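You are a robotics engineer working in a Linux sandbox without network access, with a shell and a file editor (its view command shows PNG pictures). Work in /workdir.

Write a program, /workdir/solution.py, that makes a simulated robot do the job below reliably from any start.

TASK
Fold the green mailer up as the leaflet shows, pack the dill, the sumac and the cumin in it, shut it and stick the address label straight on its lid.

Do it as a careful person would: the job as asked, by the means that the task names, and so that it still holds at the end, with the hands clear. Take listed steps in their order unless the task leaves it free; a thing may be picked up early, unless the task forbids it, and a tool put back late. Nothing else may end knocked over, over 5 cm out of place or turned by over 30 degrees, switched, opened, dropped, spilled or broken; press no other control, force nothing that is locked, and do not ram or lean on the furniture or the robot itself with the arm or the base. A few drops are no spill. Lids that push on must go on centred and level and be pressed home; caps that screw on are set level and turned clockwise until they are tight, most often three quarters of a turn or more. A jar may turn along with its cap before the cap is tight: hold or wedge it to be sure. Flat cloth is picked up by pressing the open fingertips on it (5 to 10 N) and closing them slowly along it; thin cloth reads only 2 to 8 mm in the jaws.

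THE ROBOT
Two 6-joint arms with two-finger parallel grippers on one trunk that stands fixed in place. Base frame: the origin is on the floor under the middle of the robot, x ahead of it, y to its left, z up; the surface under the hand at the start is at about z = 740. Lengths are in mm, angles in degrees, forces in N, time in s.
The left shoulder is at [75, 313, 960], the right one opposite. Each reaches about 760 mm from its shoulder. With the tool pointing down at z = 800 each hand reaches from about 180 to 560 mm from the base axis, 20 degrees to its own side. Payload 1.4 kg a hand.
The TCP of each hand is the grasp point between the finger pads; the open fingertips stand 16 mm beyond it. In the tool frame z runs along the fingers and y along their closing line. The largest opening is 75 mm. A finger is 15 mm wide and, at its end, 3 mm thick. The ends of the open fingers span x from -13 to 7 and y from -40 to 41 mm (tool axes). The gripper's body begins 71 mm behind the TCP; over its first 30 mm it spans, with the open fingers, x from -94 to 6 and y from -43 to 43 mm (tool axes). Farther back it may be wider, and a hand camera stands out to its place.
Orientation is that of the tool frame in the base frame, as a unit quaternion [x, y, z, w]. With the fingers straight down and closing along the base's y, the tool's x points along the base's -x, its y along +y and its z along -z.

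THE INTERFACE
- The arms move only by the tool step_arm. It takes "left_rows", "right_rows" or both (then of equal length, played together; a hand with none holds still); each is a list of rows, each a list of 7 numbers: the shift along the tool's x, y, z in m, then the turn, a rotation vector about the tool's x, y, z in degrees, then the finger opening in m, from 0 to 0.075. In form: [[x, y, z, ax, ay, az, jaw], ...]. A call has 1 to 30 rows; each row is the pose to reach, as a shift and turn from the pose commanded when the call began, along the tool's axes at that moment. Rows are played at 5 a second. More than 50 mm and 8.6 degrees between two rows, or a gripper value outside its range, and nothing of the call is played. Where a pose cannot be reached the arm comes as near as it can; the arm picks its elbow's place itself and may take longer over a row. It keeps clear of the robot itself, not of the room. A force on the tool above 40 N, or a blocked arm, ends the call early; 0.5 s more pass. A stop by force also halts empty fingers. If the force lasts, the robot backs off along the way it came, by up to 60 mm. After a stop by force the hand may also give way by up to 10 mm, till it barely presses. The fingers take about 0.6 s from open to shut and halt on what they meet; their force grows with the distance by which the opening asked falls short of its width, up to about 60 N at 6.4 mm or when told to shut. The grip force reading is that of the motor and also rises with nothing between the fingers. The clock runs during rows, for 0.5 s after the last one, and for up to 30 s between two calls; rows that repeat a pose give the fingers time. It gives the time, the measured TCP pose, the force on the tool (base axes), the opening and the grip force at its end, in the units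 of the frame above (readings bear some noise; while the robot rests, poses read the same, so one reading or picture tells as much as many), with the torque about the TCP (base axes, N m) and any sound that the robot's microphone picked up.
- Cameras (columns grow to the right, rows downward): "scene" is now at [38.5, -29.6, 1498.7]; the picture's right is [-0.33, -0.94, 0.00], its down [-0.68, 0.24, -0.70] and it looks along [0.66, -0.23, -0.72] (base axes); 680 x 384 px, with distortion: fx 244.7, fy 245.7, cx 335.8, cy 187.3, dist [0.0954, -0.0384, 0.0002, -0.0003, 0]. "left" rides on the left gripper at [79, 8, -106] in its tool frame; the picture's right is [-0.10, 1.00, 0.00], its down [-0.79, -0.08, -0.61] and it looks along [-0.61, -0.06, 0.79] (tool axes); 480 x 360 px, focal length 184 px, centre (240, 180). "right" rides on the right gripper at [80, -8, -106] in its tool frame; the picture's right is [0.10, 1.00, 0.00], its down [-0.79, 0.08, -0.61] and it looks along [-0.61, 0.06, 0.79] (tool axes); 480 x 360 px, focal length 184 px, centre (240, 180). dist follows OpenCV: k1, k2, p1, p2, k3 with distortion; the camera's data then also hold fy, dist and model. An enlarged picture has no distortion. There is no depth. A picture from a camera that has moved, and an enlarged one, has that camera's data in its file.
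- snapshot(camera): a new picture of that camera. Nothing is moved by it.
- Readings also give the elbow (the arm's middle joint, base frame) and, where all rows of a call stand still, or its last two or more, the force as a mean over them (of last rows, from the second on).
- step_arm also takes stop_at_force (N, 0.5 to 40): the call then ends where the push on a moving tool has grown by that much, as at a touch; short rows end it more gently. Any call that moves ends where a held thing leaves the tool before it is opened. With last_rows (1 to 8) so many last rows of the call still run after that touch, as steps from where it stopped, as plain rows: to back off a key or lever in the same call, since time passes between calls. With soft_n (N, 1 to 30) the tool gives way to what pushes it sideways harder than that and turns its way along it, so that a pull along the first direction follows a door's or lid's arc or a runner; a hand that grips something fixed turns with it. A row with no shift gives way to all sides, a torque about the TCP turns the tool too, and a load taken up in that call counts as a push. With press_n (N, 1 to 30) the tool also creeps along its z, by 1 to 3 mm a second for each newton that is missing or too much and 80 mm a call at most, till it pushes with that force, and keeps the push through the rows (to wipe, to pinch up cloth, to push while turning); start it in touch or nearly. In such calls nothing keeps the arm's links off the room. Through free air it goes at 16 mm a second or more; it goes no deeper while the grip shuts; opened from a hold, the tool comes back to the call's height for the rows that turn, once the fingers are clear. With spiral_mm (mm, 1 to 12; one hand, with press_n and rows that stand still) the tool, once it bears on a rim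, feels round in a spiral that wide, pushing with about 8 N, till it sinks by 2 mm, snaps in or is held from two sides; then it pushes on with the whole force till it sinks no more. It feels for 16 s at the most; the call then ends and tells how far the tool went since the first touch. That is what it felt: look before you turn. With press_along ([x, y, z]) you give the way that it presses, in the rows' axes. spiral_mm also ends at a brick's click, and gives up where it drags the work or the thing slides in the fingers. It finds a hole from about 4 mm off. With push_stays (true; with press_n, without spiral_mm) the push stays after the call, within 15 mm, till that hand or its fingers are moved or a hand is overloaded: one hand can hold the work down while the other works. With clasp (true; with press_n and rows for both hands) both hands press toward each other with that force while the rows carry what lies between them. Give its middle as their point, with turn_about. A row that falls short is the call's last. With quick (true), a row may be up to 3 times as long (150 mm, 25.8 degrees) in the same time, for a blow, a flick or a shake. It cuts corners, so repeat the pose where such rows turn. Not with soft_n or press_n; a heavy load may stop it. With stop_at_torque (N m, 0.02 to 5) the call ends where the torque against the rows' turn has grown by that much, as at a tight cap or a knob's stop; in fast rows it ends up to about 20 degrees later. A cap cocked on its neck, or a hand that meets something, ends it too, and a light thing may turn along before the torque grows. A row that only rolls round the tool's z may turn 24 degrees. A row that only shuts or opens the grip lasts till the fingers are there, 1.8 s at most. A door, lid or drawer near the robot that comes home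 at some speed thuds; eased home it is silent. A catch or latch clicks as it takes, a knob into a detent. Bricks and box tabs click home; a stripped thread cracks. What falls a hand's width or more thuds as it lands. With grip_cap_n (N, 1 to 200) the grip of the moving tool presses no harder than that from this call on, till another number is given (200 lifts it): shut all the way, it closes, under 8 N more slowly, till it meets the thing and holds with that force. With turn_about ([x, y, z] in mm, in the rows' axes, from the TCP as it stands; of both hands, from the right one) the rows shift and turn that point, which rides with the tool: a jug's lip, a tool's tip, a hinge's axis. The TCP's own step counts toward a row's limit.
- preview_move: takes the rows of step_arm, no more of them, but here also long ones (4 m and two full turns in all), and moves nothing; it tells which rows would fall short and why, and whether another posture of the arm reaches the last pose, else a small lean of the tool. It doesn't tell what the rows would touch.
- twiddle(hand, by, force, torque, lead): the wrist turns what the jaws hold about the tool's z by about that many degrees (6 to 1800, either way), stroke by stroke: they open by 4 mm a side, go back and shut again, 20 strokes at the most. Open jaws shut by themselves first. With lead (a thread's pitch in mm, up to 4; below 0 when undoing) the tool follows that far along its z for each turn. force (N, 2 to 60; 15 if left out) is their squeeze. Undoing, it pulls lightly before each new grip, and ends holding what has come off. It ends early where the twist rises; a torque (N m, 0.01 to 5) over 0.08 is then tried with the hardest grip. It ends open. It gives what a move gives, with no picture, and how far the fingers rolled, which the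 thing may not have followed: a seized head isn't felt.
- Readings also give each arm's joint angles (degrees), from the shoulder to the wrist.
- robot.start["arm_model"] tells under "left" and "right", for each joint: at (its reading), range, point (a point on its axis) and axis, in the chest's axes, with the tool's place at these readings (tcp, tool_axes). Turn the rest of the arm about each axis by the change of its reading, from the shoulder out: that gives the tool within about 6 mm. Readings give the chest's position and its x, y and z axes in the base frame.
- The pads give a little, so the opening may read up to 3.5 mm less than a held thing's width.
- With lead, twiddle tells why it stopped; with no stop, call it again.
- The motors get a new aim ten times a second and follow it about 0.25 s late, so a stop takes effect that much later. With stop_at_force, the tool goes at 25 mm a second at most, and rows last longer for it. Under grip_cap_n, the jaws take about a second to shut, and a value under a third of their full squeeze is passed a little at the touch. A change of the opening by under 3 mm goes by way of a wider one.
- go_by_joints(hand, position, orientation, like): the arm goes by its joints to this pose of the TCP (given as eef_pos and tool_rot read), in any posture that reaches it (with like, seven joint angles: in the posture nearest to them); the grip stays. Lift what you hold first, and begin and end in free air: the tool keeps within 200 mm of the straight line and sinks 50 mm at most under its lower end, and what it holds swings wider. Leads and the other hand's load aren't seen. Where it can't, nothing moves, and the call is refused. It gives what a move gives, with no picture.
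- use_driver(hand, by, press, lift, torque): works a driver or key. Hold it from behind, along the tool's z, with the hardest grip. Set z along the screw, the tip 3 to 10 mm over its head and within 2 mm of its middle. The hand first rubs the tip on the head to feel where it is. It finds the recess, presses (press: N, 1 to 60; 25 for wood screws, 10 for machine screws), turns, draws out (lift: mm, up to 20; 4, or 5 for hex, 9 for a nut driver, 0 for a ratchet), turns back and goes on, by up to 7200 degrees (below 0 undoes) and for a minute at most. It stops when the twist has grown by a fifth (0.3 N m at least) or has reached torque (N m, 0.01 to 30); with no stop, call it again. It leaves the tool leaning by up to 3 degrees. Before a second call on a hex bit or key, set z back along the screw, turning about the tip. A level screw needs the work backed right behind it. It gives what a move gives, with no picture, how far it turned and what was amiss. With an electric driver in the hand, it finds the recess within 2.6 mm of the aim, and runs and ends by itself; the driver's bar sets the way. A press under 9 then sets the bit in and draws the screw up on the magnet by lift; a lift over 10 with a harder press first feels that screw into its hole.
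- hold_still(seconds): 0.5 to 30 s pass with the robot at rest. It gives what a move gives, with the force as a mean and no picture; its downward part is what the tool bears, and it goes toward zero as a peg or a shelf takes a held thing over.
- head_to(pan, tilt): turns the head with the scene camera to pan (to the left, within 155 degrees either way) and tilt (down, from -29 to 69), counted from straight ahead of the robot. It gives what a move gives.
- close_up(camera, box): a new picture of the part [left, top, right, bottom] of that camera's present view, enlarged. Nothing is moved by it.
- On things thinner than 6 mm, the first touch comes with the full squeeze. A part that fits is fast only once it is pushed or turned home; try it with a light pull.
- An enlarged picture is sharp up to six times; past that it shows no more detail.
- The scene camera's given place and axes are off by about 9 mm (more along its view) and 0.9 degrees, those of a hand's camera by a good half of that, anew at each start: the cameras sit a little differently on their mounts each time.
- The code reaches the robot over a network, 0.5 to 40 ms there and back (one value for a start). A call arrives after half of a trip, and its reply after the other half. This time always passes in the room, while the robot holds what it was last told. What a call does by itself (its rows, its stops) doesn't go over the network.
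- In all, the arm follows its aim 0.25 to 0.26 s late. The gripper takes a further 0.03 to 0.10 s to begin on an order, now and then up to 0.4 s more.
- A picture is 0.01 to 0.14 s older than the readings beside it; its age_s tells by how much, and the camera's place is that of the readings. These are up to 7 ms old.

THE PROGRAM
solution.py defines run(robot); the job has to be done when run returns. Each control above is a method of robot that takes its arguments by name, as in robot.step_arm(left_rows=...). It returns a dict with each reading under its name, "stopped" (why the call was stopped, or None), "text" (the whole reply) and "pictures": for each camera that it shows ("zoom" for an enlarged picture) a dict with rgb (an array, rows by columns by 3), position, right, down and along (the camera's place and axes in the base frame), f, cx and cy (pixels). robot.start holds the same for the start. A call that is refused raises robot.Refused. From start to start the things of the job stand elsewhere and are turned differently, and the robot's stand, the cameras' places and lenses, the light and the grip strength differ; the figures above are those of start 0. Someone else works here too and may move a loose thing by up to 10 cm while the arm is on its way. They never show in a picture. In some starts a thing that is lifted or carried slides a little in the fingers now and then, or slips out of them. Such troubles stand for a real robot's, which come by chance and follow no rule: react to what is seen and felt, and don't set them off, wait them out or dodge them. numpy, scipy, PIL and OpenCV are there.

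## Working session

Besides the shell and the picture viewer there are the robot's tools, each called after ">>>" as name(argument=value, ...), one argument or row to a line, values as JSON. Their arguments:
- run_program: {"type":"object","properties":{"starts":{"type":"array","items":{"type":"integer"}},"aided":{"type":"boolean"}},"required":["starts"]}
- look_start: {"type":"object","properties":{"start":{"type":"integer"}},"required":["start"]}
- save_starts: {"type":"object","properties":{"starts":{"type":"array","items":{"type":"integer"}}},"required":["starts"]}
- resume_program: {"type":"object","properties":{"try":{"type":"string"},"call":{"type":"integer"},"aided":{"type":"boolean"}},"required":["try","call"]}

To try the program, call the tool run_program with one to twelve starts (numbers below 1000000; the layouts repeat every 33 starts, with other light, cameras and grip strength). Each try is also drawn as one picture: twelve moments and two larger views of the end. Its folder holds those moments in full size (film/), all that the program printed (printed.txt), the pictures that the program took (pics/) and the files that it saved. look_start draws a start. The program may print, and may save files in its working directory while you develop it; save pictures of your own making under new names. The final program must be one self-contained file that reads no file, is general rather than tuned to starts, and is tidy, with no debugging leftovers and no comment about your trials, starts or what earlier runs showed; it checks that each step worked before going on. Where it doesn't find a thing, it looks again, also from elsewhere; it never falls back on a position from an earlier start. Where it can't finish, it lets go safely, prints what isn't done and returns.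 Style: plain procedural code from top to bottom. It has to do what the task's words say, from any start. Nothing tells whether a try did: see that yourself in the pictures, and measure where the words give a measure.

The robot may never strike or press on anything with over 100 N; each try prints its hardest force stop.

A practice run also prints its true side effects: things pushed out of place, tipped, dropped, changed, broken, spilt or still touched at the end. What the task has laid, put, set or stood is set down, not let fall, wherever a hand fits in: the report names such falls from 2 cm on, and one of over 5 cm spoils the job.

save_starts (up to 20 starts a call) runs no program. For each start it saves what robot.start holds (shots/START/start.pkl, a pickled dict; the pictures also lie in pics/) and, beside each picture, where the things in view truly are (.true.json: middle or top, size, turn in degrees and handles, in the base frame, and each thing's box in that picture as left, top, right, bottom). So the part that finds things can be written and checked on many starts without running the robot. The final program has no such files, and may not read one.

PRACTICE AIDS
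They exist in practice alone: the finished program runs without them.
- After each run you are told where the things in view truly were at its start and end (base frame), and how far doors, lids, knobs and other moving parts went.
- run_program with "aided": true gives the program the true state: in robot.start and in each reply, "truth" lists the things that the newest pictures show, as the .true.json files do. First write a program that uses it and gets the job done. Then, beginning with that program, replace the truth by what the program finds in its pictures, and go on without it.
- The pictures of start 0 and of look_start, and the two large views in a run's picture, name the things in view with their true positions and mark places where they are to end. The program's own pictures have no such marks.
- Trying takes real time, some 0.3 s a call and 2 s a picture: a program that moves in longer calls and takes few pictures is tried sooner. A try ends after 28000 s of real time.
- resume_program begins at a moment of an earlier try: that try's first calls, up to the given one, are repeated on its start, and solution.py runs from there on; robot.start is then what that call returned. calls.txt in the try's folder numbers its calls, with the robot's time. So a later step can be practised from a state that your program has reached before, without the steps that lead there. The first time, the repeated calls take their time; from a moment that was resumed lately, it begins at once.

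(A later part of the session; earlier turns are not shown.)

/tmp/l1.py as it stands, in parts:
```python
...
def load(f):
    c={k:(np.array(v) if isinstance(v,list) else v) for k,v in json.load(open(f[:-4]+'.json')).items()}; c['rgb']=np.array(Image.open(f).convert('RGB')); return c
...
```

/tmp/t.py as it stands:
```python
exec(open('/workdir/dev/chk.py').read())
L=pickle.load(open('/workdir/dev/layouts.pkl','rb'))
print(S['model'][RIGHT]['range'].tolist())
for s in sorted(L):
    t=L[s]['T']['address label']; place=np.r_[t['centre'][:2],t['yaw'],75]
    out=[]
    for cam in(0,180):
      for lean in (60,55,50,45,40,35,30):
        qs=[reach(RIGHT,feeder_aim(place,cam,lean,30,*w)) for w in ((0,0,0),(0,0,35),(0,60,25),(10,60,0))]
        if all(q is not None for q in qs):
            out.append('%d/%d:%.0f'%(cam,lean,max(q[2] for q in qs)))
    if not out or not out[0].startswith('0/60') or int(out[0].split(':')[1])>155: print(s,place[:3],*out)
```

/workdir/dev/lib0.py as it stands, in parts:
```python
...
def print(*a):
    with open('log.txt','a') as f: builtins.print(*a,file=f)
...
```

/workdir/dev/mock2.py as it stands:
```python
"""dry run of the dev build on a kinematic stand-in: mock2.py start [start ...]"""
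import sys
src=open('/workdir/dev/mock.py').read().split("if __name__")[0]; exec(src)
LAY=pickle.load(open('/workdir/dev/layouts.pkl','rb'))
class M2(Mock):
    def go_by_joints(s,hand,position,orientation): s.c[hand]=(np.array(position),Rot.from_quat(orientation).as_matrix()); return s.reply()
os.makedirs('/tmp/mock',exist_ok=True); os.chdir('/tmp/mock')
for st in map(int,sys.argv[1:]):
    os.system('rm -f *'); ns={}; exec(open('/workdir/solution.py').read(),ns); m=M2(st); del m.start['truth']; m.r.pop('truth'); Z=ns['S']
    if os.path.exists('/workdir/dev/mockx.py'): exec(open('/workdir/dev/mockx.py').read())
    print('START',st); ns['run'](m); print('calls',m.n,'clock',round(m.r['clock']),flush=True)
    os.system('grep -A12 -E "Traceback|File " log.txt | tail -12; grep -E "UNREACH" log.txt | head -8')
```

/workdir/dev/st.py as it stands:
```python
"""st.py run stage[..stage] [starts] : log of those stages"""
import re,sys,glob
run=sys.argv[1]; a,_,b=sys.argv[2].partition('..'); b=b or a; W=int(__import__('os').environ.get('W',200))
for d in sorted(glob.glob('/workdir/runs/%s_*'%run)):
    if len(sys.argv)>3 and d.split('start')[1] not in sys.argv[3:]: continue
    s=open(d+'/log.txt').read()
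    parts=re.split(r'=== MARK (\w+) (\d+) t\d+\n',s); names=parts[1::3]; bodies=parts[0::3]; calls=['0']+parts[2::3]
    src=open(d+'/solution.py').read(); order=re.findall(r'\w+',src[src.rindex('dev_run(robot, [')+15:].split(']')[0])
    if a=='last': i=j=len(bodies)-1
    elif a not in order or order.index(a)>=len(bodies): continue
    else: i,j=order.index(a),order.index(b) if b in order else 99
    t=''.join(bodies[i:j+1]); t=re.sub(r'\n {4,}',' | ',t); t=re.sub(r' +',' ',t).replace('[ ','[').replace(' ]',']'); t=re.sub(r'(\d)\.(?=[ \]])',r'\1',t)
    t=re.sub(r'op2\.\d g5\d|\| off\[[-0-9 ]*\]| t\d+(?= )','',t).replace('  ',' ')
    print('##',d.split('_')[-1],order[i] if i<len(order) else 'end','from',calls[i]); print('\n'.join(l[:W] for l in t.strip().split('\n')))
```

```bash
cd /workdir; python3 - <<'E'
import pickle
L=pickle.load(open('dev/layouts.pkl','rb'))
print(sorted([(round(v['edge'][0]),k) for k,v in L.items()]))
E
cat dev/mk.sh; cat src/p6*.py
```

```text
[(200, 3), (205, 30), (206, 24), (215, 6), (215, 19), (216, 21), (224, 22), (254, 4), (260, 1), (265, 16), (267, 10), (268, 7), (272, 27), (274, 8), (274, 17), (302, 32), (303, 23), (306, 2), (306, 25), (308, 28), (309, 11), (309, 20), (314, 31), (317, 12), (322, 5), (325, 14), (327, 0), (328, 18), (328, 26), (351, 29), (352, 9), (357, 15), (361, 13)]
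#!/bin/bash
# mk.sh tag starts... : filtered dry run
t=$1; shift
sed "s#/tmp/mock'#/tmp/mock$t'#g" /workdir/dev/mock2.py > /tmp/mock2$t.py
python3 /tmp/mock2$t.py "$@" 2>&1 | grep -v -E "^  --|wrist wrist|put_label_on card|lower_lid card|rub_label card|_wing card|^The mailer is" | cut -c1-150 | uniq > /tmp/m$t.txt


# ---------------------------------------------------------------- packing

def tin_aim(P, heading, lean, jaw, lift=0, tilt=(0, 0, 0)):
    """The left hand on a tin that stands on the point P. It leans toward the heading, and tilts the tin with it."""
    R = turn(0, 0, heading) @ turn(*tilt)
    slant = np.linalg.norm(tilt)
    middle = P + (21 * sin(slant) + 11 * cos(slant) + lift) * UP
    return middle + R @ [(20 - lean) / 6, 0, (lean - 20) / 12 - 6], R @ grip_axes(0, lean), jaw, np.zeros(3)


def to_shoulder(P):
    """How far and at what heading the left shoulder lies from the point P."""
    way = (S["model"][LEFT]["point"][0] - P)[:2]
    return np.linalg.norm(way), np.degrees(np.arctan2(way[1], way[0]))


def tin_approach(name):
    """The most upright way to take a tin: the heading toward which the hand leans, and its lean. None if it is too far."""
    P, others = S["tins"][name], [Q for key, Q in S["tins"].items() if key != name]
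    if in_mailer(P):
        return S["box"][2] + 180, 20
    for lean in range(20, 51, 5):
        for heading in to_shoulder(P)[1] + np.array([-30, -15, 0, 15]):
            aim = tin_aim(P, heading, lean, 64)
            camera, q = aim[0] + aim[1] @ [88, 0, -134], reach(LEFT, aim)
            if q is not None and q[2] > 40 and all(np.linalg.norm(camera - Q) > 62 for Q in others):
                return heading, lean
    return None


def nearer(P):
    """A point from P toward the left shoulder, at which the hand is free to turn."""
    far, heading = to_shoulder(P)
    return P + max(far - 530, 0) * np.array([cos(heading), sin(heading), 0])


def fetch(name):
    """Draws a tin that stands too far off toward the robot, with the shut fingertips on its top."""
    far, heading = to_shoulder(S["tins"][name])
    toward = np.array([cos(heading), sin(heading), 0])
    top, R = S["tins"][name] + (TIN + 3) * UP - 6 * toward, turn(0, 0, heading) @ grip_axes(-90, 62)

    def aim(way, gap=0, push=0):
        return top + way * toward + gap * UP, R, 0, push * (0.3 * toward * (way > 0) - UP)

    way = max(far - 625, 30)
    swing(LEFT, aim(20, 90))
    move(step=20, left=[aim(0, 16)])
    trim(LEFT)
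    move(step=4, left=[aim(0), aim(0, 0, 8)])
    rq("fetch", LEFT); peek(to_box(top), 80)
    move(step=8, left=[aim(5, 0, 8), aim(way / 2, 0, 8)])
    rq("fetch", LEFT); peek(to_box(top), 80)
    move(step=8, left=[aim(way, 0, 8), aim(way), aim(way, 30)])
    swing(LEFT, parked(LEFT))
    S["tins"][name] = find_tin(name, S["tins"][name] + way * toward)


def over_mailer(x, y, lift, lean, jaw=0):
    return tin_aim(to_world([x, y, CARD]), S["box"][2] + 180, lean, jaw, lift, (-8, min(0, 26 - lean), 0))


def holds_tin():
    move(left=[changed(LEFT, jaw=0)] * 2)
    return 18 < opening(LEFT) < 48


def take_tin(name):
    """Grips a tin where the hand's camera shows it. Gives the tin's foot, and the hand's heading and lean."""
    for _ in range(4):
        if tin_approach(name) is None:
            fetch(name)
    P, way = S["tins"][name], tin_approach(name)
    if way is None:
        raise Trouble(f"the {name} is out of reach")
    if in_mailer(P):
        jaw, path = 58, [over_mailer(-170, -45, 90, 20, 58), over_mailer(to_box(P)[0], -20, 75, 20, 58), tin_aim(P, *way, 58, 55)]
    else:
        jaw, path = 66, [tin_aim(nearer(P), *way, 66, 90), tin_aim(P, *way, 66, 60), tin_aim(P, *way, 66, 32)]
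    travel(left=path)
    trim(LEFT)
    seen, share = see_tin(hand_view(LEFT)[0], name, P, 40)
    note_tin(name, seen, share)
    if share > 0.3 and np.linalg.norm(seen - P) < 18:
        P = seen
    elif not in_mailer(P):
        raise Trouble(f"the {name} is not where it was seen")
    move(step=12, left=[tin_aim(P, *way, jaw, 30), tin_aim(P, *way, jaw)])
    move(left=[tin_aim(P, *way, jaw) for jaw in (50, 42, 34)])
    if not holds_tin():
        raise Trouble(f"the hand missed the {name}")
    rq("tin", LEFT)
    return P, *way


def pack_tin(name, slot):
    """Sets a tin down at that X in the mailer. If the way there is barred, it goes back where it stood."""
    P, heading, lean = take_tin(name)
    grip = S["aim"][LEFT]
    way_in = [raised(grip, 38), tin_aim(nearer(P), heading, lean, 0, 38)]
    way_in += [over_mailer(x, y, lift, lean) for x, y, lift in ((-200, -45, 44), (-150, -45, 70), (slot, -20, 70))]
    try:
        S["carrying"] = True
        move(step=30, left=([raised(grip, 30)] if in_mailer(P) else way_in) + [over_mailer(slot, 3, 35 if in_mailer(P) else 56, lean)])
        trim(LEFT)
        move(step=14, left=[over_mailer(slot, 3, 8, lean)])
        move(step=3, left=[over_mailer(slot, 3, 0, lean)])
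    except Trouble:
        S["carrying"] = False
        if holds_tin():
            move(step=25, left=[raised(S["aim"][LEFT], 60), raised(grip, 90), raised(grip, 10), grip])
        raise
    S["carrying"] = False
    rq("set", LEFT)
    move(left=[over_mailer(slot, 3, 0, lean, jaw) for jaw in (38, 45, 52, 52)])
    move(step=30, left=[over_mailer(x, y, lift, lean, 52) for x, y, lift in ((slot, -2, 60), (slot, -20, 72), (-170, -45, 90))])
    locate()
    S["tins"][name] = find_tin(name, to_world([slot, 3, CARD]))
    S["packed"].add(name)


def in_slot(name, slot):
    return name in S["packed"] and (np.abs(to_box(S["tins"][name])[:2] - [slot, 3]) < [10, 19]).all()


def pack():
    """Packs the tins in a row, from right to left. One that has to be drawn nearer first comes last."""
    S["tins"] = {name: find_tin(name, P) for name, P in S["tins"].items()}
    S.setdefault("order", sorted(TINS, key=lambda name: tin_approach(name) is None))
    for name, slot in zip(S["order"], (48, 0, -48)):
        if not in_slot(name, slot):
            pack_tin(name, slot)
        if not in_slot(name, slot):
            raise Trouble(f"the {name} is not in its place in the mailer")


# ---------------------------------------------------------------- shutting

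def lid_aim(hand, x, h, ahead, lean, jaw, push=(0, 0, 0)):
    """A hand from the side with its fingers flat to the lid, h above the lid's crease and ahead of its plane."""
    R = panel(S["fold"], "lid")[1] @ turn(-90, 0, 0)
    P = on(S["fold"], "lid", [SIDE[hand] * x, 99 + h, CARD / 2 + ahead])
    return pose(P, R @ own_axes(hand, 0, lean), jaw, push)


def beside(hand):
    return pose([SIDE[hand] * 180, -20, 115], own_axes(hand, -15, 35, -5), 40)


def tuck_aim(angle, push=0, gap=0, x=-15):
    fold, Q = dict(S["fold"], tuck=angle), own_axes(RIGHT, 0, 24, np.interp(angle, [0, 40, 80, 126], [-10, 4, 0, -12]))
    flex = np.interp(angle, [0, 12, 55, 85], [0, 8, 7, 0])
    return touching(on(fold, "tuck", [x, 226, -gap]) - [0, flex, 0], panel(fold, "tuck")[1][:, 2], Q, push)


def bend(hand, aim_at, reached, peak, push, braced):
    """Pushes a flap round its crease bit by bit, as hard as it takes, and gives the angle that it got to.

    A braced other hand pushes back as hard.
    """
    holder, angles, steer, stuck = other(hand), np.arange(0, peak + 30, 2), np.zeros(3), 0
    held = S["aim"][holder]
    p0, R0 = held[:2]
    path = np.array([aim_at(angle)[0] for angle in angles])
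    for _ in range(20):
        p, R = where(holder)
        goal = min(reached + np.interp(reached, [20, 60], [14, 22]), peak + 6)
        aim = aim_at(goal)
        load = aim_at(reached - np.interp(reached, [20, 60], [8, -6]), push * np.interp(reached, [35, 75], [1, 0.45]))[3] + steer
        paths = {hand: [(p + R @ R0.T @ (aim[0] - p0), *aim[1:3], load)] * 2}
        if braced:
            paths[holder] = [(*held[:3], held[3] - load * [1, 1, 0])]
        move(step=8, **paths)
        p, R = where(holder)
        errors = path - p0 - R0 @ R.T @ (where(hand)[0] - p)
        k = np.linalg.norm(errors, axis=1).argmin()
        reached, stuck = angles[k], stuck + 1 if angles[k] < reached + 3 and push > 7 else 0
        rq("bend %d %.1f %s" % (reached, push, fmt(steer, 1)), *HANDS); peek((0, 30, 110), 130)
        if reached >= peak - 2 or stuck > 3:
            break
        push = np.clip(push + 0.1 * (goal - reached - 3), 0, 12)
        steer = np.clip(0.8 * steer + 0.15 * errors[k], -3, 3) * braced
    return reached


def fold_tuck():
    """The left hand holds the lid by its edge while the right bends the tuck flap over."""
    approach(left=[lid_aim(LEFT, 170, 70, 0, 60, 40), lid_aim(LEFT, 145, 56, 0, 66, 40)])
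    move(step=20, left=[lid_aim(LEFT, 64, 32, 0, 68, 40)])
    trim(LEFT)
    move(left=[lid_aim(LEFT, 64, 32, 0, 68, jaw) for jaw in (20, 8, 0, 0)])
    need_card(LEFT)
    locate()
    rest, start = dict(S["fold"]), max(S["fold"]["tuck"] - 4, 0)
    S["fold"].update(back=90, lid=10)
    held = lid_aim(LEFT, 64, 32, 0, 68, 0, -4 * UP)
    move(step=45, left=[held], right=[tuck_aim(start, gap=18, x=150)])
    move(step=25, right=[tuck_aim(start, gap=18), tuck_aim(start, gap=12)])
    trim(RIGHT)
    rq("lid held", *HANDS); peek((0, 30, 120), 130)
    peak = bend(RIGHT, tuck_aim, start, 126, 6, True)
    wait(2)
    peek((0, 30, 120), 130)
    low = 0.55 * peak - 9
    move(step=15, right=[tuck_aim(a) for a in np.linspace(peak, low, 4)] + [tuck_aim(low, gap=15)], left=[held])
    S["fold"] = rest
    move(step=30, right=[changed(RIGHT, d) for d in ([60, -10, 40], [170, -40, 0])], left=[held, lid_aim(LEFT, 64, 32, 0, 68, 0)])
    move(step=30, left=[changed(LEFT, jaw=40), changed(LEFT, [-85, 0, 25], jaw=40), beside(LEFT)])
    locate({"tuck": low + 10})
    rq("let", *HANDS); peek((0, 30, 100), 130)
    need("tuck", 60)


def wing_aim(hand, angle, push=0, gap=0):
    """The front finger on the outside of a wing that stands at angle, the rear finger behind the lid."""
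    x = 81.7 + 32 * cos(angle) + (1.4 + gap) * sin(angle) + np.interp(angle, [0, 60, 120, 150], [0, 3.5, 3.5, 0])
    front = 32 * sin(angle) - (1.4 + gap) * cos(angle) + np.interp(angle, [0, 15, 50, 80, 100], [-3, 7, 7, 0, 0])
    jaw = front + np.interp(angle, [100, 125], [9, 1.4]) if angle > 100 else 41
    load = push * np.array([-SIDE[hand] * sin(angle), -max(cos(angle), 0), 0])
    return lid_aim(hand, x, np.interp(angle, [60, 130], [46, 38]), front - jaw / 2, np.interp(angle, [0, 60, 130], [52, 58, 69]), jaw, load)


def fold_wing(hand):
    """The other hand holds the front wall while this one bends its side's wing in and pinches it flat to the lid."""
    holder, name, peak = other(hand), f"{hand} wing", 148
    start = max(S["fold"][name] - 5, 0)
    hold_front(holder, 91, 25, 33)
    slide(holder, berth(400, 140, 305 if hand == RIGHT else 150), 10)
    behind = wing_aim(hand, start, gap=14)
    out = to_world([SIDE[hand] * 45, 0, 12]) - to_world([0, 0, 0])
    travel(**{hand: [lid_aim(hand, 185, 70, 50, 48, 41), (behind[0] + out, *behind[1:]), behind]})
    trim(hand)
    rq("behind", *HANDS)
    bend(hand, lambda angle, push=0: wing_aim(hand, angle, push), start, 72, 3, False)
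    for part in np.split(np.linspace(76, peak, 9), 3):
        move(step=8, **{hand: [wing_aim(hand, a, np.interp(a, [100, 140], [1.5, 1])) for a in part]})
        rq("wing", *HANDS); peek((SIDE[hand] * 60, 40, 100), 90)
    wait(3)
    peek((SIDE[hand] * 60, 40, 100), 90)
    move(step=20, **{hand: [wing_aim(hand, a) for a in (120, 95, 75)]})
    move(step=30, **{hand: [changed(hand, [SIDE[hand] * 55, 0, 30]), beside(hand)]})
    let_go(holder)
    locate({name: 86})
    rq("let", *HANDS); peek((0, 50, 100), 130)
    need(name, 70)


def right_wing():
    fold_wing(RIGHT)


def left_wing():
    fold_wing(LEFT)


def ridge_aim(angle, load=1, gap=0):
    """The flat of the right fingers on the lid's top edge, with the lid at that angle from upright."""
    P = on({"back": 90, "lid": angle}, "lid", [10, 188, CARD / 2]) + [-25, -3, 2 + gap]
    down = np.interp(angle, [12, 20, 30, 40, 50, 65], [10, 9, 7, 5, 3.5, 2.5])
    return fingertip(P, own_axes(RIGHT, -90, 58, 0), load * np.array([0, -np.interp(angle, [10, 25], [1.5, 0]), -down]))


def lid_angle():
    return S["fold"]["lid"] + S["fold"]["back"] - 90


def lower_lid():
    """Bends the lid down by its top edge, so that it stays half shut."""
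    start, peak = lid_angle(), 78
    approach(right=[raised(beside(RIGHT), 60), ridge_aim(start, 0, 55)])
    move(step=15, right=[ridge_aim(start, 0, 14)])
    trim(RIGHT)
    move(step=4, right=[ridge_aim(start, 0), ridge_aim(start, 0.5), ridge_aim(start)])
    rq("ready", RIGHT); peek((0, 20, 90), 130)
    move(step=6, right=[ridge_aim(a) for a in np.linspace(start, peak, 14)])
    wait(3)
    rq("lid", RIGHT); peek((0, 0, 80), 120)
    move(step=12, right=[ridge_aim(a, 0) for a in (peak, 60, 40)] + [ridge_aim(40, 0, 15)])
    travel(right=[changed(RIGHT, [120, -30, 10])])
    locate({"lid": 44, "tuck": S["fold"]["tuck"]})
    rq("let", RIGHT); peek((0, 0, 80), 120)
    need("lid", 35)


def backstop(push=0, gap=0, lift=0):
    """The edges of the open left fingers against the back wall."""
    return pose([0, 53 + gap, 30 + lift], own_axes(LEFT, -90, 28, 0), 60, [0, -push, 0])


def steer_aim(lid, tuck, gap=0, x=5):
    """The right hand's front finger on the tuck flap, pushing as hard as that springs back; its rear finger is over the lid."""
    fold, jaw = {"back": 90, "lid": lid, "tuck": tuck}, 44
    P = on(fold, "tuck", [x, 188 + np.interp(lid, [52, 70], [33, 27]), -gap])
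    normal, Q = panel(fold, "tuck")[1][:, 2], own_axes(RIGHT, 0, 50, -25)
    push = 0.075 * (tuck - S["fold"]["tuck"]) * normal + np.interp(lid, [52, 70], [0, 2.5]) * panel(fold, "lid")[1][:, 2]
    tip, R = touching(P, normal, Q)[:2]
    return tip + (jaw / 2 + 3) * frame(S["box"])[1] @ [0, cos(25), sin(25)], R, jaw, frame(S["box"])[1] @ push


def home_aim(lid, lean, jaw, push, gap=0):
    """The rear right finger on the middle of the lid, with the front finger opened away from the tuck flap."""
    P = on({"back": 90, "lid": lid}, "lid", [5, 146, 0]) + (gap - 0.4 * push) * UP
    return fingertip(P - (jaw / 2 + 1) * np.array([0, cos(lean), sin(lean)]), own_axes(RIGHT, 0, 50, -lean), -push * UP, jaw=jaw)


def shut():
    """With the left hand behind the mailer, the right pushes the tuck flap in behind the front wall and the lid home."""
    lid, tuck = lid_angle(), S["fold"]["tuck"]
    if lid > 85:
        return
    approach(left=[raised(beside(LEFT), 50), backstop(0, 20, 90), backstop(0, 14, 20)], right=[steer_aim(lid, tuck, 22, 60), steer_aim(lid, tuck, 12)])
    move(step=8, left=[backstop(0, 2)])
    trim(LEFT)
    trim(RIGHT)
    rq("ready", *HANDS); peek((0, 0, 70), 110)
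    more, half, away = {hand: np.zeros(3) for hand in HANDS}, np.clip(51, lid + 2, lid + 9), frame(S["box"])[1][:, 1]
    way = [(half, t) for t in np.linspace(tuck + 10, 116, 5)] + [(max(a, half), t) for a, t in ((52, 118), (58, 118), (64, 118), (71, 116))]
    for lid_goal, tuck_goal in way:
        aims = {RIGHT: steer_aim(lid_goal, tuck_goal)}
        aims[LEFT] = backstop(max(0, aims[RIGHT][3] @ away - 0.7))
        move(step=5, **{hand: [(*aim[:3], aim[3] + more[hand])] * 2 for hand, aim in aims.items()})
        rq("steer %s" % fmt(more[RIGHT], 1), *HANDS); peek((0, 0, 70), 110)
        for hand, aim in aims.items():
            more[hand] = np.clip(more[hand] + 0.17 * (aim[0] - where(hand)[0]), -3, 3)
    move(step=2.5, left=[backstop(0, 1)], right=[home_aim(*way) for way in ((68, 17, 52, 4), (73, 9, 60, 6))])
    rq("open", *HANDS); peek((0, 0, 70), 110)
    move(step=4, left=[backstop(0, 3)], right=[home_aim(84, 3, 60, 9)])
    rq("down", *HANDS); peek((0, 0, 70), 110)
    move(step=25, left=[backstop(0, 14, 20), backstop(0, 20, 90), raised(beside(LEFT), 50)])
    move(step=4, right=[home_aim(91, 0, 60, 12)])
    wait(5)
    rq("home", RIGHT); peek((0, 0, 70), 110)
    move(step=20, right=[home_aim(91, 0, 60, 0), home_aim(91, 0, 60, 0, 40), beside(RIGHT)])
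    wait(2)
    locate({"lid": 91, "tuck": 88})
    rq("free", RIGHT); peek((0, 0, 60), 110); log(true_angles())
    need("lid", 85)
```

```bash
cd /workdir; cat src/p7*.py; grep -n "def " src/p2*.py src/p3*.py src/p4*.py
```

```text
# ---------------------------------------------------------------- the label

SPOT = np.array([19.0, 2.0])  # where the leaflet shows the label's middle
FREE = 61.0  # so much of the label stands out of the pinch


def feeder_aim(place, camera, lean, jaw, y=0, z=0, back=0):
    """The right hand at the label's free end, with its pads aimed at the feeder's lip."""
    Q = grip_axes(camera, 0, -lean)
    return pose(np.array([0, y - 14, place[3] + z]) - (8 + back) * Q[:, 2], Q, jaw, place=place)


def label_approach(place):
    """The camera's side and the flattest lean with which the right hand gets at the label's free end."""
    for camera, lean in [(0, 60), (0, 55), (0, 50), (180, 60), (180, 55), (180, 50), (0, 45), (180, 45), (0, 40), (180, 40)]:
        ways = [feeder_aim(place, camera, lean, 30, *way) for way in ((0, 0, 0), (0, 0, 35), (0, 60, 25), (10, 60, 0))]
        if all(q is not None and q[2] < 168 for q in (reach(RIGHT, aim) for aim in ways)):
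            return camera, lean
    raise Trouble("the label is out of reach")


def turn_mailer():
    """Turns the mailer toward the right hand, for when that has to take the label with its wrist turned over."""
    Q = own_axes(RIGHT, 0, 30, -20)
    for _ in range(4):
        short = -70 - S["box"][2]
        if short < 5:
            return
        start, end = (fingertip([70, y - 54, 22], Q) for y in (-12, 120 * sin(short)))
        travel(right=[raised(start, 80), start])
        move(step=8, right=[end, end])
        travel(right=[changed(RIGHT, d) for d in ([0, -15, 0], [0, -15, 70], [110, -15, 80])])
        locate()
        log("turned", S["box"])
    raise Trouble("the mailer would not turn")


def take_label():
    """Pinches the label's free end and peels it off the feeder."""
    travel(left=[parked(LEFT)], right=[parked(RIGHT)])
    place = find_label()
    camera, lean = label_approach(place)
    if camera:
        turn_mailer()
    wide = 14 + 42 * cos(lean)
    log("label", place, camera, lean)

    def aim(*way):
        return feeder_aim(place, camera, lean, *way)

    swing(RIGHT, aim(wide, 0, 60, 25))
    for back, reaches in ((35, (24, 14, 8, 4, 2)), (18, (10, 5, 3))):
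        move(step=15, right=[aim(wide, 0, 0, back)] * 2)
        cam = hand_view(RIGHT)[0]
        place, agree = fit_rim(cam, paper(cam, to_world(place[3] * UP, place), 3), label_rim, place, [8, 8, 4, 8], reaches)
        log("seen", place, agree)
    if agree < 0.4:
        raise Trouble("the label is not where it was seen")
    move(step=6, right=[aim(wide, 0, 0, 14), aim(wide)])
    trim(RIGHT)
    move(right=[aim(jaw) for jaw in (20, 12, 6, 0, 0, 0)])
    rq("pinched", RIGHT); lpeek(place)
    S["label"], S["camera side"] = "hand", camera
    move(step=5, right=[aim(0, 6, 14), aim(0, 15, 40), aim(0, 10, 60)])
    rq("peeled", RIGHT); lpeek(place)


def laying_aim(grip, slope, gap=0, jaw=0, out=0):
    """The right hand holding the label so that its far end is on its spot and it rises at that slope."""
    camera, lean, (x, y, yaw) = grip
    Q = turn(0, 0, yaw)
    return pose([SPOT[0] + x, SPOT[1] + 35 + y, LID + gap] + Q @ [0, -FREE * cos(slope) - out, FREE * sin(slope)], Q @ grip_axes(camera, 0, -lean), jaw)


def presser(hand, x, y, gap=0, push=0):
    return fingertip([x, y, LID + gap], own_axes(hand, *((0, 42, 0) if hand == LEFT else (-90, 25, -10))), -push * UP)


def label_in_hand(camera):
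    """Shows the label to the head. Gives by how much its far end and its heading are off, as (x, y, yaw)."""
    views = [(yaw, lean) for yaw in ((35, 55) if camera else (60, 48, 36)) for lean in (62, 52)]
    aims = [(laying_aim((camera, lean, (10, -15, yaw)), 90 - lean, 35), lean) for yaw, lean in views]
    for aim, lean in [view for view in aims if reach(RIGHT, view[0]) is not None][:3]:
        swing(RIGHT, aim)
        tip, R = where(RIGHT)
        axes = R @ grip_axes(camera, 0, -lean).T @ turn(lean - 90, 0, 0)

        def rim(x):
            (P, N), Q = rectangle(50, 70), axes @ turn(x[3], 0, 0) @ turn(0, 0, x[2])
            return tip + (P + [x[0], x[1] + FREE - 35, 0]) @ Q.T, N @ Q.T

        middle = tip + axes @ [0, FREE - 35, 0]
        zoom = scene_zoom(middle, 70)
        x, agree = fit_rim(zoom, paper(zoom, middle, 3), rim, [0, 0, 0, -3], [6, 6, 8, 3], (24, 12, 5, 3))
        log("in hand", x, agree); log_label()
        if agree > 0.35:
            return np.array([x[0] - FREE * sin(x[2]), x[1], x[2]])
    return None


def laying_lean(camera):
    """The flattest lean with which the right hand can lay the label."""
    for lean in range(60, 29, -5):
        aims = [laying_aim((camera, lean, np.zeros(3)), 7, gap, 7, out) for gap, out in ((0, 28), (70, 0))]
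        if all(reach(RIGHT, aim) is not None for aim in aims):
            return lean
    raise Trouble("the lid is out of reach")


def lay_label():
    """Lays the label on the lid from its far end on. The left hand holds it there while the right lets go."""
    camera, (x, y) = S["camera side"], SPOT
    error = label_in_hand(camera)
    if error is None:
        if see_label(S["feeder"], 16)[1] > 0.5:
            S["label"] = "feeder"
            raise Trouble("the label stayed on its feeder")
        print("The label does not show in the hand; it is laid as it was gripped.")
        error = np.zeros(3)
    locate()
    lean = laying_lean(camera)
    grip, slope = (camera, lean, -error), 90 - lean
    log("grip", grip)
    swing(RIGHT, laying_aim(grip, slope, 35))
    move(step=8, right=[laying_aim(grip, slope, 10)])
    trim(RIGHT)
    lpeek()
    S["label"] = "lid"
    move(step=4, right=[laying_aim(grip, a) for a in np.linspace(slope, 7, 3)])
    rq("laid", RIGHT); lpeek()
    travel(left=[presser(LEFT, x - 90, 20, 50), presser(LEFT, x, y + 18, 14)])
    move(step=5, left=[presser(LEFT, x, y + 18), presser(LEFT, x, y + 18, 0, 6)])
    rq("pinned", *HANDS); lpeek()
    move(right=[laying_aim(grip, 7, 3, 7)] * 3)
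    move(step=4, right=[laying_aim(grip, 7, 3, 7, 25)])
    rq("drawn", *HANDS); lpeek()
    move(step=15, left=[presser(LEFT, x, y + 18), presser(LEFT, x - 50, y + 18, 30)])
    travel(right=[pose([side, -50, LID + z], grip_axes(camera, 0, -slant), 7) for side, z, slant in ((22, 35, lean - 12), (100, 65, 22))])


def put_label_on():
    if S["label"] == "feeder":
        take_label()
    if S["label"] == "hand":
        lay_label()


def rub_label():
    """Rubs the label down toward the front, which keeps the lid home, and checks that it lies straight on the shut lid."""
    x, y = SPOT
    swing(RIGHT, presser(RIGHT, 130, 0, 50))
    locate()
    travel(left=[presser(LEFT, x - 40, y, 30)])
    move(step=10, right=[presser(RIGHT, 74, 0, 12), presser(RIGHT, 74, 0), presser(RIGHT, 74, 0, 0, 10)])
    for dx in (0, -17, 17):
        ways = ((30, 12, 0), (30, 0, 0), (30, 0, 5), (30, 0, 5), (-33, 0, 4), (-33, 0, 0), (-33, 12, 0))
        move(step=8, left=[presser(LEFT, x + dx, y + dy, gap, push) for dy, gap, push in ways])
        rq("rubbed", *HANDS)
    travel(left=[presser(LEFT, -60, 0, 50), parked(LEFT)], right=[presser(RIGHT, 74, 0), presser(RIGHT, 110, 0, 50), parked(RIGHT)])
    locate()
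    need("back", 86)
    need("lid", 85)
    place, agree = see_label([*to_world([x, y, 0])[:2], S["box"][2], LID], 24)
    log("final", to_box(to_world([0, 0, 0], place)), place[2] - S["box"][2], agree); log_label(); log(true_angles())
    if agree < 0.5 or abs(place[2] - S["box"][2]) > 6:
        raise Trouble("the label does not lie straight on the lid")
src/p2_see.py:5:def project(cam, P):
src/p2_see.py:17:def sample(image, uv):
src/p2_see.py:22:def axes_of(cam):
src/p2_see.py:26:def placed(cam, position, axes):
src/p2_see.py:30:def shifted(cam, x):
src/p2_see.py:34:def scene_view():
src/p2_see.py:39:def scene_zoom(P, radius):
src/p2_see.py:51:def hand_view(hand):
src/p2_see.py:56:def on_hand(hand, cam, q, cal=None):
src/p2_see.py:64:def from_above(cam, z, scale):
src/p2_see.py:70:def greenness(rgb):
src/p2_see.py:74:def warmth(rgb):
src/p2_see.py:78:def note_colours(cam):
src/p2_see.py:85:def across_rim(cam, image, P, N, s):
src/p2_see.py:98:def fit_rim(cam, image, rim, x, spread, reaches):
src/p2_see.py:114:        def misfit(x):
src/p2_see.py:121:def rectangle(width, depth, count=12):
src/p2_see.py:128:def best_match(mask, polygon, yaws, border, scale=4, beside=None):
src/p2_see.py:162:def blank_polygon():
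src/p2_see.py:168:def blank_outline():
src/p2_see.py:181:def find_rim(cam, place, reach):
src/p2_see.py:207:def fit_camera(cam, place, reaches):
src/p2_see.py:215:        def misfit(x):
src/p2_see.py:224:def fit_blank(cam, place, reaches):
src/p2_see.py:232:        def misfit(x):
src/p2_see.py:240:def search_blank(cam):
src/p2_see.py:248:def find_table_edge(cam, near):
src/p2_see.py:267:def fingertips(hand, shots):
src/p2_see.py:285:def fit_arm(hand, shots, tips=None):
src/p2_see.py:290:    def misfits(cal):
src/p2_see.py:299:    def residuals(cal):
src/p3_box.py:22:def all_panels():
src/p3_box.py:42:def panel(fold, name):
src/p3_box.py:55:def on(fold, name, P):
src/p3_box.py:60:def panel_map():
src/p3_box.py:71:def panel_at(P):
src/p3_box.py:77:def panel_edges():
src/p3_box.py:95:def card_look(cam):
src/p3_box.py:105:def panel_poses(place, fold):
src/p3_box.py:114:def visible_edges(cam, place, fold):
src/p3_box.py:143:def find_edges(look, uv, normal, coloured, reach):
src/p3_box.py:160:def votes_for(cam, look, place, fold, reach=2):
src/p3_box.py:165:def fit_mailer(cam, look, place, fold, reaches):
src/p3_box.py:190:def match_mailer(cam, look, place, fold):
src/p3_box.py:207:def bent(fold, name, angle):
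src/p3_box.py:213:def track_mailer(cam, look, place, fold):
src/p3_box.py:230:def see_mailer(cam, place, fold):
src/p3_box.py:240:def zoom_on_mailer(fold):
src/p3_box.py:247:def locate(expected=None):
src/p3_box.py:276:def need(name, angle):
src/p3_box.py:281:def approach(**paths):
src/p3_things.py:10:def paint(name, rgb):
src/p3_things.py:18:def see_tin(cam, name, P, span):
src/p3_things.py:32:def in_mailer(P):
src/p3_things.py:36:def floor_at(P):
src/p3_things.py:42:def find_tin(name, near=None):
src/p3_things.py:58:def find_board():
src/p3_things.py:73:def paper(cam, P, size):
src/p3_things.py:82:def label_rim(x):
src/p3_things.py:88:def search_label(cam):
src/p3_things.py:99:def see_label(place, reach):
src/p3_things.py:106:def find_label():
src/p4_ready.py:11:def own_axes(hand, camera, lean_out=0, lean_y=0):
src/p4_ready.py:16:def parked(hand, jaw=75):
src/p4_ready.py:20:def aside(hand):
src/p4_ready.py:25:def is_parked(hand):
src/p4_ready.py:29:def settle(hand):
src/p4_ready.py:36:def wake_up(robot):
src/p4_ready.py:49:def find_flat_blank():
src/p4_ready.py:65:def survey():
src/p4_ready.py:80:def calibration_shot(hand, shots):
src/p4_ready.py:88:def calibrate_arms():
```

```bash
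cd /workdir; cat dev/mock2.py | head -150; sed -n 225,288p src/p3_box.py
```

```text
"""dry run of the dev build on a kinematic stand-in: mock2.py start [start ...]"""
import sys
src=open('/workdir/dev/mock.py').read().split("if __name__")[0]; exec(src)
LAY=pickle.load(open('/workdir/dev/layouts.pkl','rb'))
class M2(Mock):
    def go_by_joints(s,hand,position,orientation): s.c[hand]=(np.array(position),Rot.from_quat(orientation).as_matrix()); return s.reply()
os.makedirs('/tmp/mock',exist_ok=True); os.chdir('/tmp/mock')
for st in map(int,sys.argv[1:]):
    os.system('rm -f *'); ns={}; exec(open('/workdir/solution.py').read(),ns); m=M2(st); del m.start['truth']; m.r.pop('truth'); Z=ns['S']
    if os.path.exists('/workdir/dev/mockx.py'): exec(open('/workdir/dev/mockx.py').read())
    print('START',st); ns['run'](m); print('calls',m.n,'clock',round(m.r['clock']),flush=True)
    os.system('grep -A12 -E "Traceback|File " log.txt | tail -12; grep -E "UNREACH" log.txt | head -8')
            place, fold = other_fit
    vote = votes_for(cam, look, place, fold)[1]
    return vote.sum(), (vote < 0).sum(), place, fold


def see_mailer(cam, place, fold):
    """The mailer's place and fold in a picture, near those guesses or wherever else it fits better."""
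    look = card_look(cam)
    best = track_mailer(cam, look, place, fold)
    elsewhere = match_mailer(cam, look, best[2], best[3])
    if (np.abs(elsewhere - best[2]) > [7, 7, 5]).any() or best[1] > 0.15 * best[0]:
        best = max(best, track_mailer(cam, look, match_mailer(cam, look, place, fold), fold), key=lambda fit: fit[0])
    return best


def zoom_on_mailer(fold):
    corners = np.vstack([p + part["corners"] @ R.T for part, p, R in zip(PANELS.values(), *panel_poses(S["box"], fold))])
    middle, cam = (corners.min(0) + corners.max(0)) / 2, shifted(S["wide"], S["head"])
    extent = np.abs(project(cam, corners) - project(cam, middle)).max(0) * [0.6, 1]
    return scene_zoom(middle, max(115, 1.1 * extent.max() * np.linalg.norm(middle - cam["position"]) / cam["f"] + 20))


def locate(expected=None):
    """Finds the mailer from the head, with the angles of its three long creases.

    For creases that have just been bent, it tries both the expected angles and those they had before.
    """
    expected, last = expected or {}, S["box"]
    free = ["front", "back", "lid", *expected]
    S["play"] = {name: 6 if name in free else 0.3 if name == "base" else 1.2 for name in NAMES}
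    for _ in range(4):
        guess = {**S["fold"], **expected}
        zoom = zoom_on_mailer(guess)
        fit = see_mailer(zoom, S["box"], guess)
        if guess != S["fold"]:
            unbent = see_mailer(zoom, S["box"], S["fold"])
            fit = unbent if unbent[0] > fit[0] + 5 else fit
        score, against, place, fold = fit
        note_look(score, against, place, fold, free)
        if score > max(35, 2 * against):
            moved, S["box"] = np.linalg.norm(place[:2] - S["box"][:2]), place
            if moved < 35:
                S["fold"].update({name: fold[name] for name in free})
                return
        else:
            cam = scene_view()
            S["box"] = match_mailer(cam, card_look(cam), S["box"], guess)
    S["box"] = last
    raise Trouble("the mailer was not found")


def need(name, angle):
    if S["fold"][name] < angle:
        raise Trouble(f"the {name} crease stands at only {S['fold'][name]:.0f} degrees")


def approach(**paths):
    """Travels toward the mailer, and makes sure that it still lies where it was seen."""
    travel(**paths)
    place, fold = S["box"], dict(S["fold"])
    locate()
    if (np.abs(S["box"] - place) > [9, 9, 5]).any():
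        raise Trouble("the mailer has moved")
    S["box"], S["fold"] = place, fold
```

```bash
cd /workdir; cat dev/mockx.py; W=200 python3 dev/st.py 063 left_side 33 | cut -c1-230
```

```text
def nop(*a,**k): pass
for k in('calibration_shot','rq','peek','lpeek','trim','see','angs','scene_zoom','log_label','need_card','paper','note_tin','fingertips','note_trouble'): ns[k]=nop
T0=LAY[st]['T']; FAIL=set(os.environ.get('FAIL','').split(','))
def find_tins(): return {n:np.array(T0[n]['centre'])-[0,0,11] for n in ns['TINS']}
def find_label(): T=T0['address label']; return np.array([*T['centre'][:2],T['yaw'],75],float)
def flat():
    Z['box']=LAY[st]['place'].astype(float); Z['wide']=m.start['pictures']['scene']; Z['head']=np.zeros(6); return Z['wide']
ns.update(find_flat_blank=flat,fit_camera=lambda *a:(np.zeros(6),),find_table_edge=lambda *a:(np.array([LAY[st]['edge'][0],0.]),),note_colours=nop,note_frame=nop,find_label=find_label,
  find_tin=lambda n,near=None:find_tins()[n] if near is None else near,hand_view=lambda h:(None,None),fit_rim=lambda c,i,r,x,*a:(np.array(x,float),1),see_tin=lambda c,n,P,s:(P,1),
  holds_tin=lambda:True,fit_arm=lambda *a:np.ones(9),calibration_shot=lambda h,s:s.append(0),see_label=lambda p,r:(np.array(p),1),true_angles=dict)
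def locate(expected=None):
    import sys
    if sys._getframe(1).f_code.co_name=='turn_mailer': Z['box']=Z['box']+[15,0,-70-Z['box'][2]]
    Z['fold'].update(expected or {})
ns['locate']=locate
_need=ns['need']
def need(n,a):
    if CUR[0] in FAIL:
        FAIL.discard(CUR[0]); Z['fold'][n]=a-8
    _need(n,a)
ns['need']=need
def pinch(*a,f=ns['pinch_side'],n=[0]):
    f(*a); n[0]+=1
    if 'pinch' not in FAIL or n[0]%5==0: Z['clicks']+=1
ns['pinch_side']=pinch
_travel=ns['travel']; _step=m.step_arm; SHORT={v:k for k,v in ns['LONG'].items()}
def travel(slack=40,**p):
    m.free=list(p); _travel(slack,**p); m.free=None
m.free=None; ns['travel']=travel
def card(h,p,R,j):
    B=ns['frame'](Z['box'])[1]
    D=[d for d in dists({SHORT[k]:v for k,v in Z['fold'].items() if k!='base'},{h[0].upper():(ns['to_box'](p+16*R[:,2]),B.T@R,j)},3) if d[2]!='table']
    return D[0] if D else None
m.card=card

import geo as _g
_HPTS={k:np.vstack([a+np.linspace(0,1,4)[:,None]*(b-a) for _,F in _g.FACES['L'+k] for a,b in zip(F,np.roll(F,1,0))]) for k in _g.HP}
def obst(h,p,R,j,q):
    lb=find_label(); out=[]
    pts=[(k,p+R[:,1]*j/2*({'p':1,'m':-1}[k[-1]] if k[:3] in('tip','fin') else 0)+V@R.T,0) for k,V in _HPTS.items()]
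    pts+=[(n,a+np.linspace(0,1,8)[:,None]*(b-a),min(r,45)) for n,a,b,r in caps(m.m[h],q)[1:5]]
    for k,P,r in pts:
        if h=='right':
            d=np.abs(ns['to_box'](P,lb)-[0,47,37])-[60,61,38]
            if 'label' in CUR[0] and k[:3]=='tip': continue
            out.append(((np.linalg.norm(np.maximum(d,0),axis=1)+np.minimum(d.max(1),0)).min()-r,k,'feeder'))
        elif CUR[0] in _names[:_names.index('pack')]:
            for n,c in find_tins().items():
                d=np.c_[np.linalg.norm(P[:,:2]-c[:2],axis=1)-21,P[:,2]-770]
                out.append(((np.linalg.norm(np.maximum(d,0),axis=1)+np.minimum(d.max(1),0)).min()-r,k,n))
    return min(out) if out else (99,)
m.obst=obst
CUR=['survey']; _names=[f[0].__name__ for f in ns['STEPS']]
def mark(name):
    if len(sys.argv)==2: print('  --',name,m.n,round(m.r['clock']))
    CUR[0]=m.cur=(_names+[''])[_names.index(name)+1]
    if name=='shut': Z['fold'].update({'left wing':90,'right wing':90})
ns['mark']=mark; m.cur=''
## start33 left_side from 204
#209 one R[89 26 29] e[0 3 1] F[1 -2 2] op2.8 g6 | fw=88 off[-2 -1 1]
#211 drawn R[89 21 19] e[-1 2 3] F[1 -2 8] op2.9 g7 
#214 astride R[90 6 13] e[0 1 0] F[-1 3 0] op33.5 g0 
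#215 both R[89 5 13] e[0 0 0] F[-1 2 0] op2.3 g20 | rfe=89 off[-2 -1 1]
 #216 TEXT stopped in row 5 (right hand): the force on the tool passed its limit at 40 N (the readings are from after the stop); the commanded pose is now the measured one
 #216 STOPPED stopped in row 5 (right hand): the force on the tool passed its limit at 40 N (the readings are from after the stop); the commanded pose is now the measured one
TROUBLE #216 left_side a move was stopped (stopped in row 5 (right hand): the force on the tool passed its limit at 40 N (the readings are from after the stop); the commanded pose is now the measured 
#229 hold L[-59 -53 25] e[0 3 -1] F[2 0 6] op2.7 g60 | fw=79 bw=78 lid=-1 box[393 14 -88]
#236 one R[90 24 29] e[0 1 1] F[-3 2 0] op2.4 g24 | fw=89
#238 drawn R[90 25 25] e[1 6 9] F[2 -8 21] r[2 0 0] op2.8 g24 | bw=81
#242 astride R[91 5 12] e[2 0 -1] F[-2 3 -2] op34.4 g0
#243 both R[90 3 12] e[1 -2 -1] F[0 0 0] op3.1 g9
#244 drawn R[91 3 6] e[2 0 1] F[1 -2 12] op2.8 g7
#249 astride R[89 5 13] e[0 0 0] F[1 -1 0] op33.6 g0
#250 both R[90 2 12] e[0 -3 -1] F[0 0 1] op2.5 g22
#251 drawn R[92 0 4] e[3 -3 -1] F[2 -4 23] op2.7 g24
#257 held R[91 3 6] e[1 0 0] F[1 -2 3] op2.6 g22 | bw=86
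#261 lifted L[-228 -14 55] e[0 -2 -1] F[1 0 2] R[94 -2 78] e[5 -5 -1] F[0 0 -2] op2.6 g22 z70 tilt1
#263 under L[-188 -13 87] e[0 -1 0] F[-1 0 -3] R[94 -2 74] e[4 -5 -2] F[3 -3 1] op2.6 g22 | low=15 lwt=9 liw=8 box[392 11 -87] off[3 -3 0] z64 tilt3 z64 tilt3
#266 up L[-115 -11 58] e[2 -1 2] F[-2 1 3] op55.9 g0 R[89 1 6] e[2 -1 0] F[1 -1 11] op3.2 g25 | rfe=92 low=86 lwt=6 liw=5 box[395 13 -87]
#269 rolled L[-80 -11 10] e[-2 1 0] F[0 1 3] op36.7 g0 R[89 2 6] e[2 -1 0] F[3 -2 10] op3.2 g24 | lfe=94 low=90 lwt=98 liw=54
#271 low L[-78 -11 10] e[1 0 0] F[-2 -1 2] op36.5 g0 | lfe=89 liw=52 lbe=89 off[-2 0 0] 
 #273 TEXT stopped in row 8 (left hand): the held thing left the tool; the commanded pose is now the measured one
 #273 STOPPED stopped in row 8 (left hand): the held thing left the tool; the commanded pose is now the measured one
#274 pinched L[-92 -14 9] e[-3 -2 -1] F[-2 0 1] op10.5 g0 | lwt=80 liw=100 box[396 16 -86] off[-4 1 1] 
#276 press L[-93 -14 5] e[-3 -2 -1] F[-1 -1 7] op9.5 g4 | lwt=82 off[-4 1 1] 
 #278 TEXT stopped in row 1 (left hand): the held thing left the tool; the commanded pose is now the measured one
 #278 STOPPED stopped in row 1 (left hand): the held thing left the tool; the commanded pose is now the measured one
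#279 press L[-92 -15 4] e[-3 -3 -1] F[-2 -2 19] op9.4 g4 
#281 open L[-101 -13 5] e[-12 -1 0] F[-5 -4 13] r[0 3 0] op29.4 g0 
#287 top L[-87 -21 48] e[-1 -9 -9] F[-1 -2 2] r[-3 1 0] | liw=97 off[-5 1 1] 
#291 rolled L[-80 -14 8] e[-1 -2 -2] F[-2 -2 2] op36.6 g0 R[87 4 7] e[0 2 1] F[1 0 2] op2.7 g23 
#294 low L[-82 -13 9] e[-2 -1 -1] F[-2 -3 1] op36.6 g0 
#296 pinched L[-92 -13 9] e[-3 -1 -1] F[-3 -3 3] op9.1 g10 | lwt=85 off[-3 0 1] 
#298 press L[-92 -14 7] e[-3 -2 1] F[-2 -2 14] op9.4 g10 
#300 press L[-92 -14 4] e[-3 -2 -1] F[-1 -1 18] op9.4 g11 | liw=96 off[-3 0 1] 
 #302 TEXT left hand out of reach, approached as far as the arm can: row 3 (row 3: the arm would meet the other arm; short by 6.0 mm and 1.0 degrees)
TROUBLE #302 left_side a move was stopped (None) | look#315 111/13 front:80/85 lid:6/-0
#315 hold L[-61 -53 26] e[1 2 0] F[2 2 9] | fw=85 box[404 19 -83] off[-2 0 0] z6 tilt6 | look#317 147/6 lid:4/-0
#322 one R[89 25 28] e[-1 2 0] F[2 -3 2] op2.8 g7 | fw=89 box[372 18 -91] off[-2 -1 0]
#324 drawn R[88 26 21] e[-1 7 5] F[1 -2 10] op2.9 g6 
#326 astride R[90 6 13] e[0 1 0] F[-2 3 -3] op33.7 g0 
#327 both R[89 6 13] e[0 1 0] F[0 1 0] op2.4 g20 | rfe=90 off[-2 -1 0]
#328 drawn R[92 3 5] e[2 0 0] F[0 -3 22] op2.9 g22 
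#334 held R[91 4 6] e[1 1 0] F[2 -1 4] op2.8 g20 | bw=90
#338 rolled L[-86 -10 9] e[-8 2 -1] F[-6 -1 3] op37.0 g2 R[93 4 6] e[3 1 0] F[1 -2 5] op3.0 g20 | box[376 14 -92] off[3 3 -1] 
#343 low L[-84 -12 10] e[-4 0 0] F[-7 1 -1] r[0 3 3] op37.2 g3 | rfe=92 rbe=92 box[377 10 -93] off[7 4 -2] 
#345 pinched L[-81 -8 13] e[8 4 3] F[-5 -3 1] op10.8 g18 | rbe=94 box[380 9 -94] off[8 7 -3] z2 tilt1 z2 tilt1
#347 press L[-81 -9 10] e[8 3 4] F[-3 -3 14] op10.3 g17 | fw=87 off[8 7 -3] 
#349 press L[-81 -10 9] e[8 2 4] F[-4 -4 21] op10.3 g17 
#351 open L[-82 -8 8] e[7 4 3] F[-5 -2 4] op29.8 g1 
#359 top L[-85 -14 55] e[1 -2 -2] F[1 -1 19] | rbe=92 lwt=95 liw=84 lwg=33 off[6 7 -3] 
#363 rolled L[-77 -12 11] e[1 0 0] F[-2 -2 3] op36.4 g0 R[94 6 7] e[5 3 1] F[2 0 5] op2.7 g20 | bw=88 off[6 7 -3] 
#365 low L[-80 -12 10] e[0 0 0] F[-2 -2 1] op36.4 g0 
#367 pinched L[-87 -9 11] e[2 3 1] F[-2 -1 1] op9.9 g37 | box[381 13 -94] off[4 8 -3] 
#369 press L[-86 -10 9] e[2 2 3] F[-3 -3 18] op9.6 g36 
#371 press L[-89 -11 7] e[0 1 2] F[0 -2 27] op9.5 g35 | rfe=90 off[4 8 -3] 
#373 open L[-89 -7 6] e[0 5 1] F[0 1 2] op29.7 g0 | lwt=93 liw=86 off[4 8 -3] 
#379 top L[-83 -12 55] e[3 0 -2] F[0 1 17] | lwt=95 liw=85 lwg=35 off[4 8 -3] 
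#383 rolled L[-78 -12 10] e[1 -1 0] F[-2 -2 2] op36.8 g1 R[93 6 7] e[4 3 1] F[1 -1 5] op2.7 g20 
#385 low L[-80 -12 9] e[0 0 0] F[-2 -2 2] op36.8 g0 
 #387 TEXT stopped in row 9 (left hand): the held thing left the tool; the commanded pose is now the measured one
 #387 STOPPED stopped in row 9 (left hand): the held thing left the tool; the commanded pose is now the measured one
#388 pinched L[-88 -8 10] e[1 4 0] F[1 1 2] op11.1 g8 | rbe=90 liw=87 off[2 9 -4] 
#390 press L[-88 -9 9] e[2 3 3] F[-2 -3 16] op11.1 g7 
#392 press L[-89 -9 7] e[1 3 2] F[-2 -5 20] op11.1 g9 
#394 open L[-90 -7 6] e[0 5 1] F[0 0 4] op30.1 g1 | lwt=92 off[2 9 -3] 
#400 top L[-84 -13 53] e[2 -1 -4] F[0 1 13] | lwt=95 liw=84 off[2 8 -3] 
TROUBLE #402 left_side the left side did not click
```

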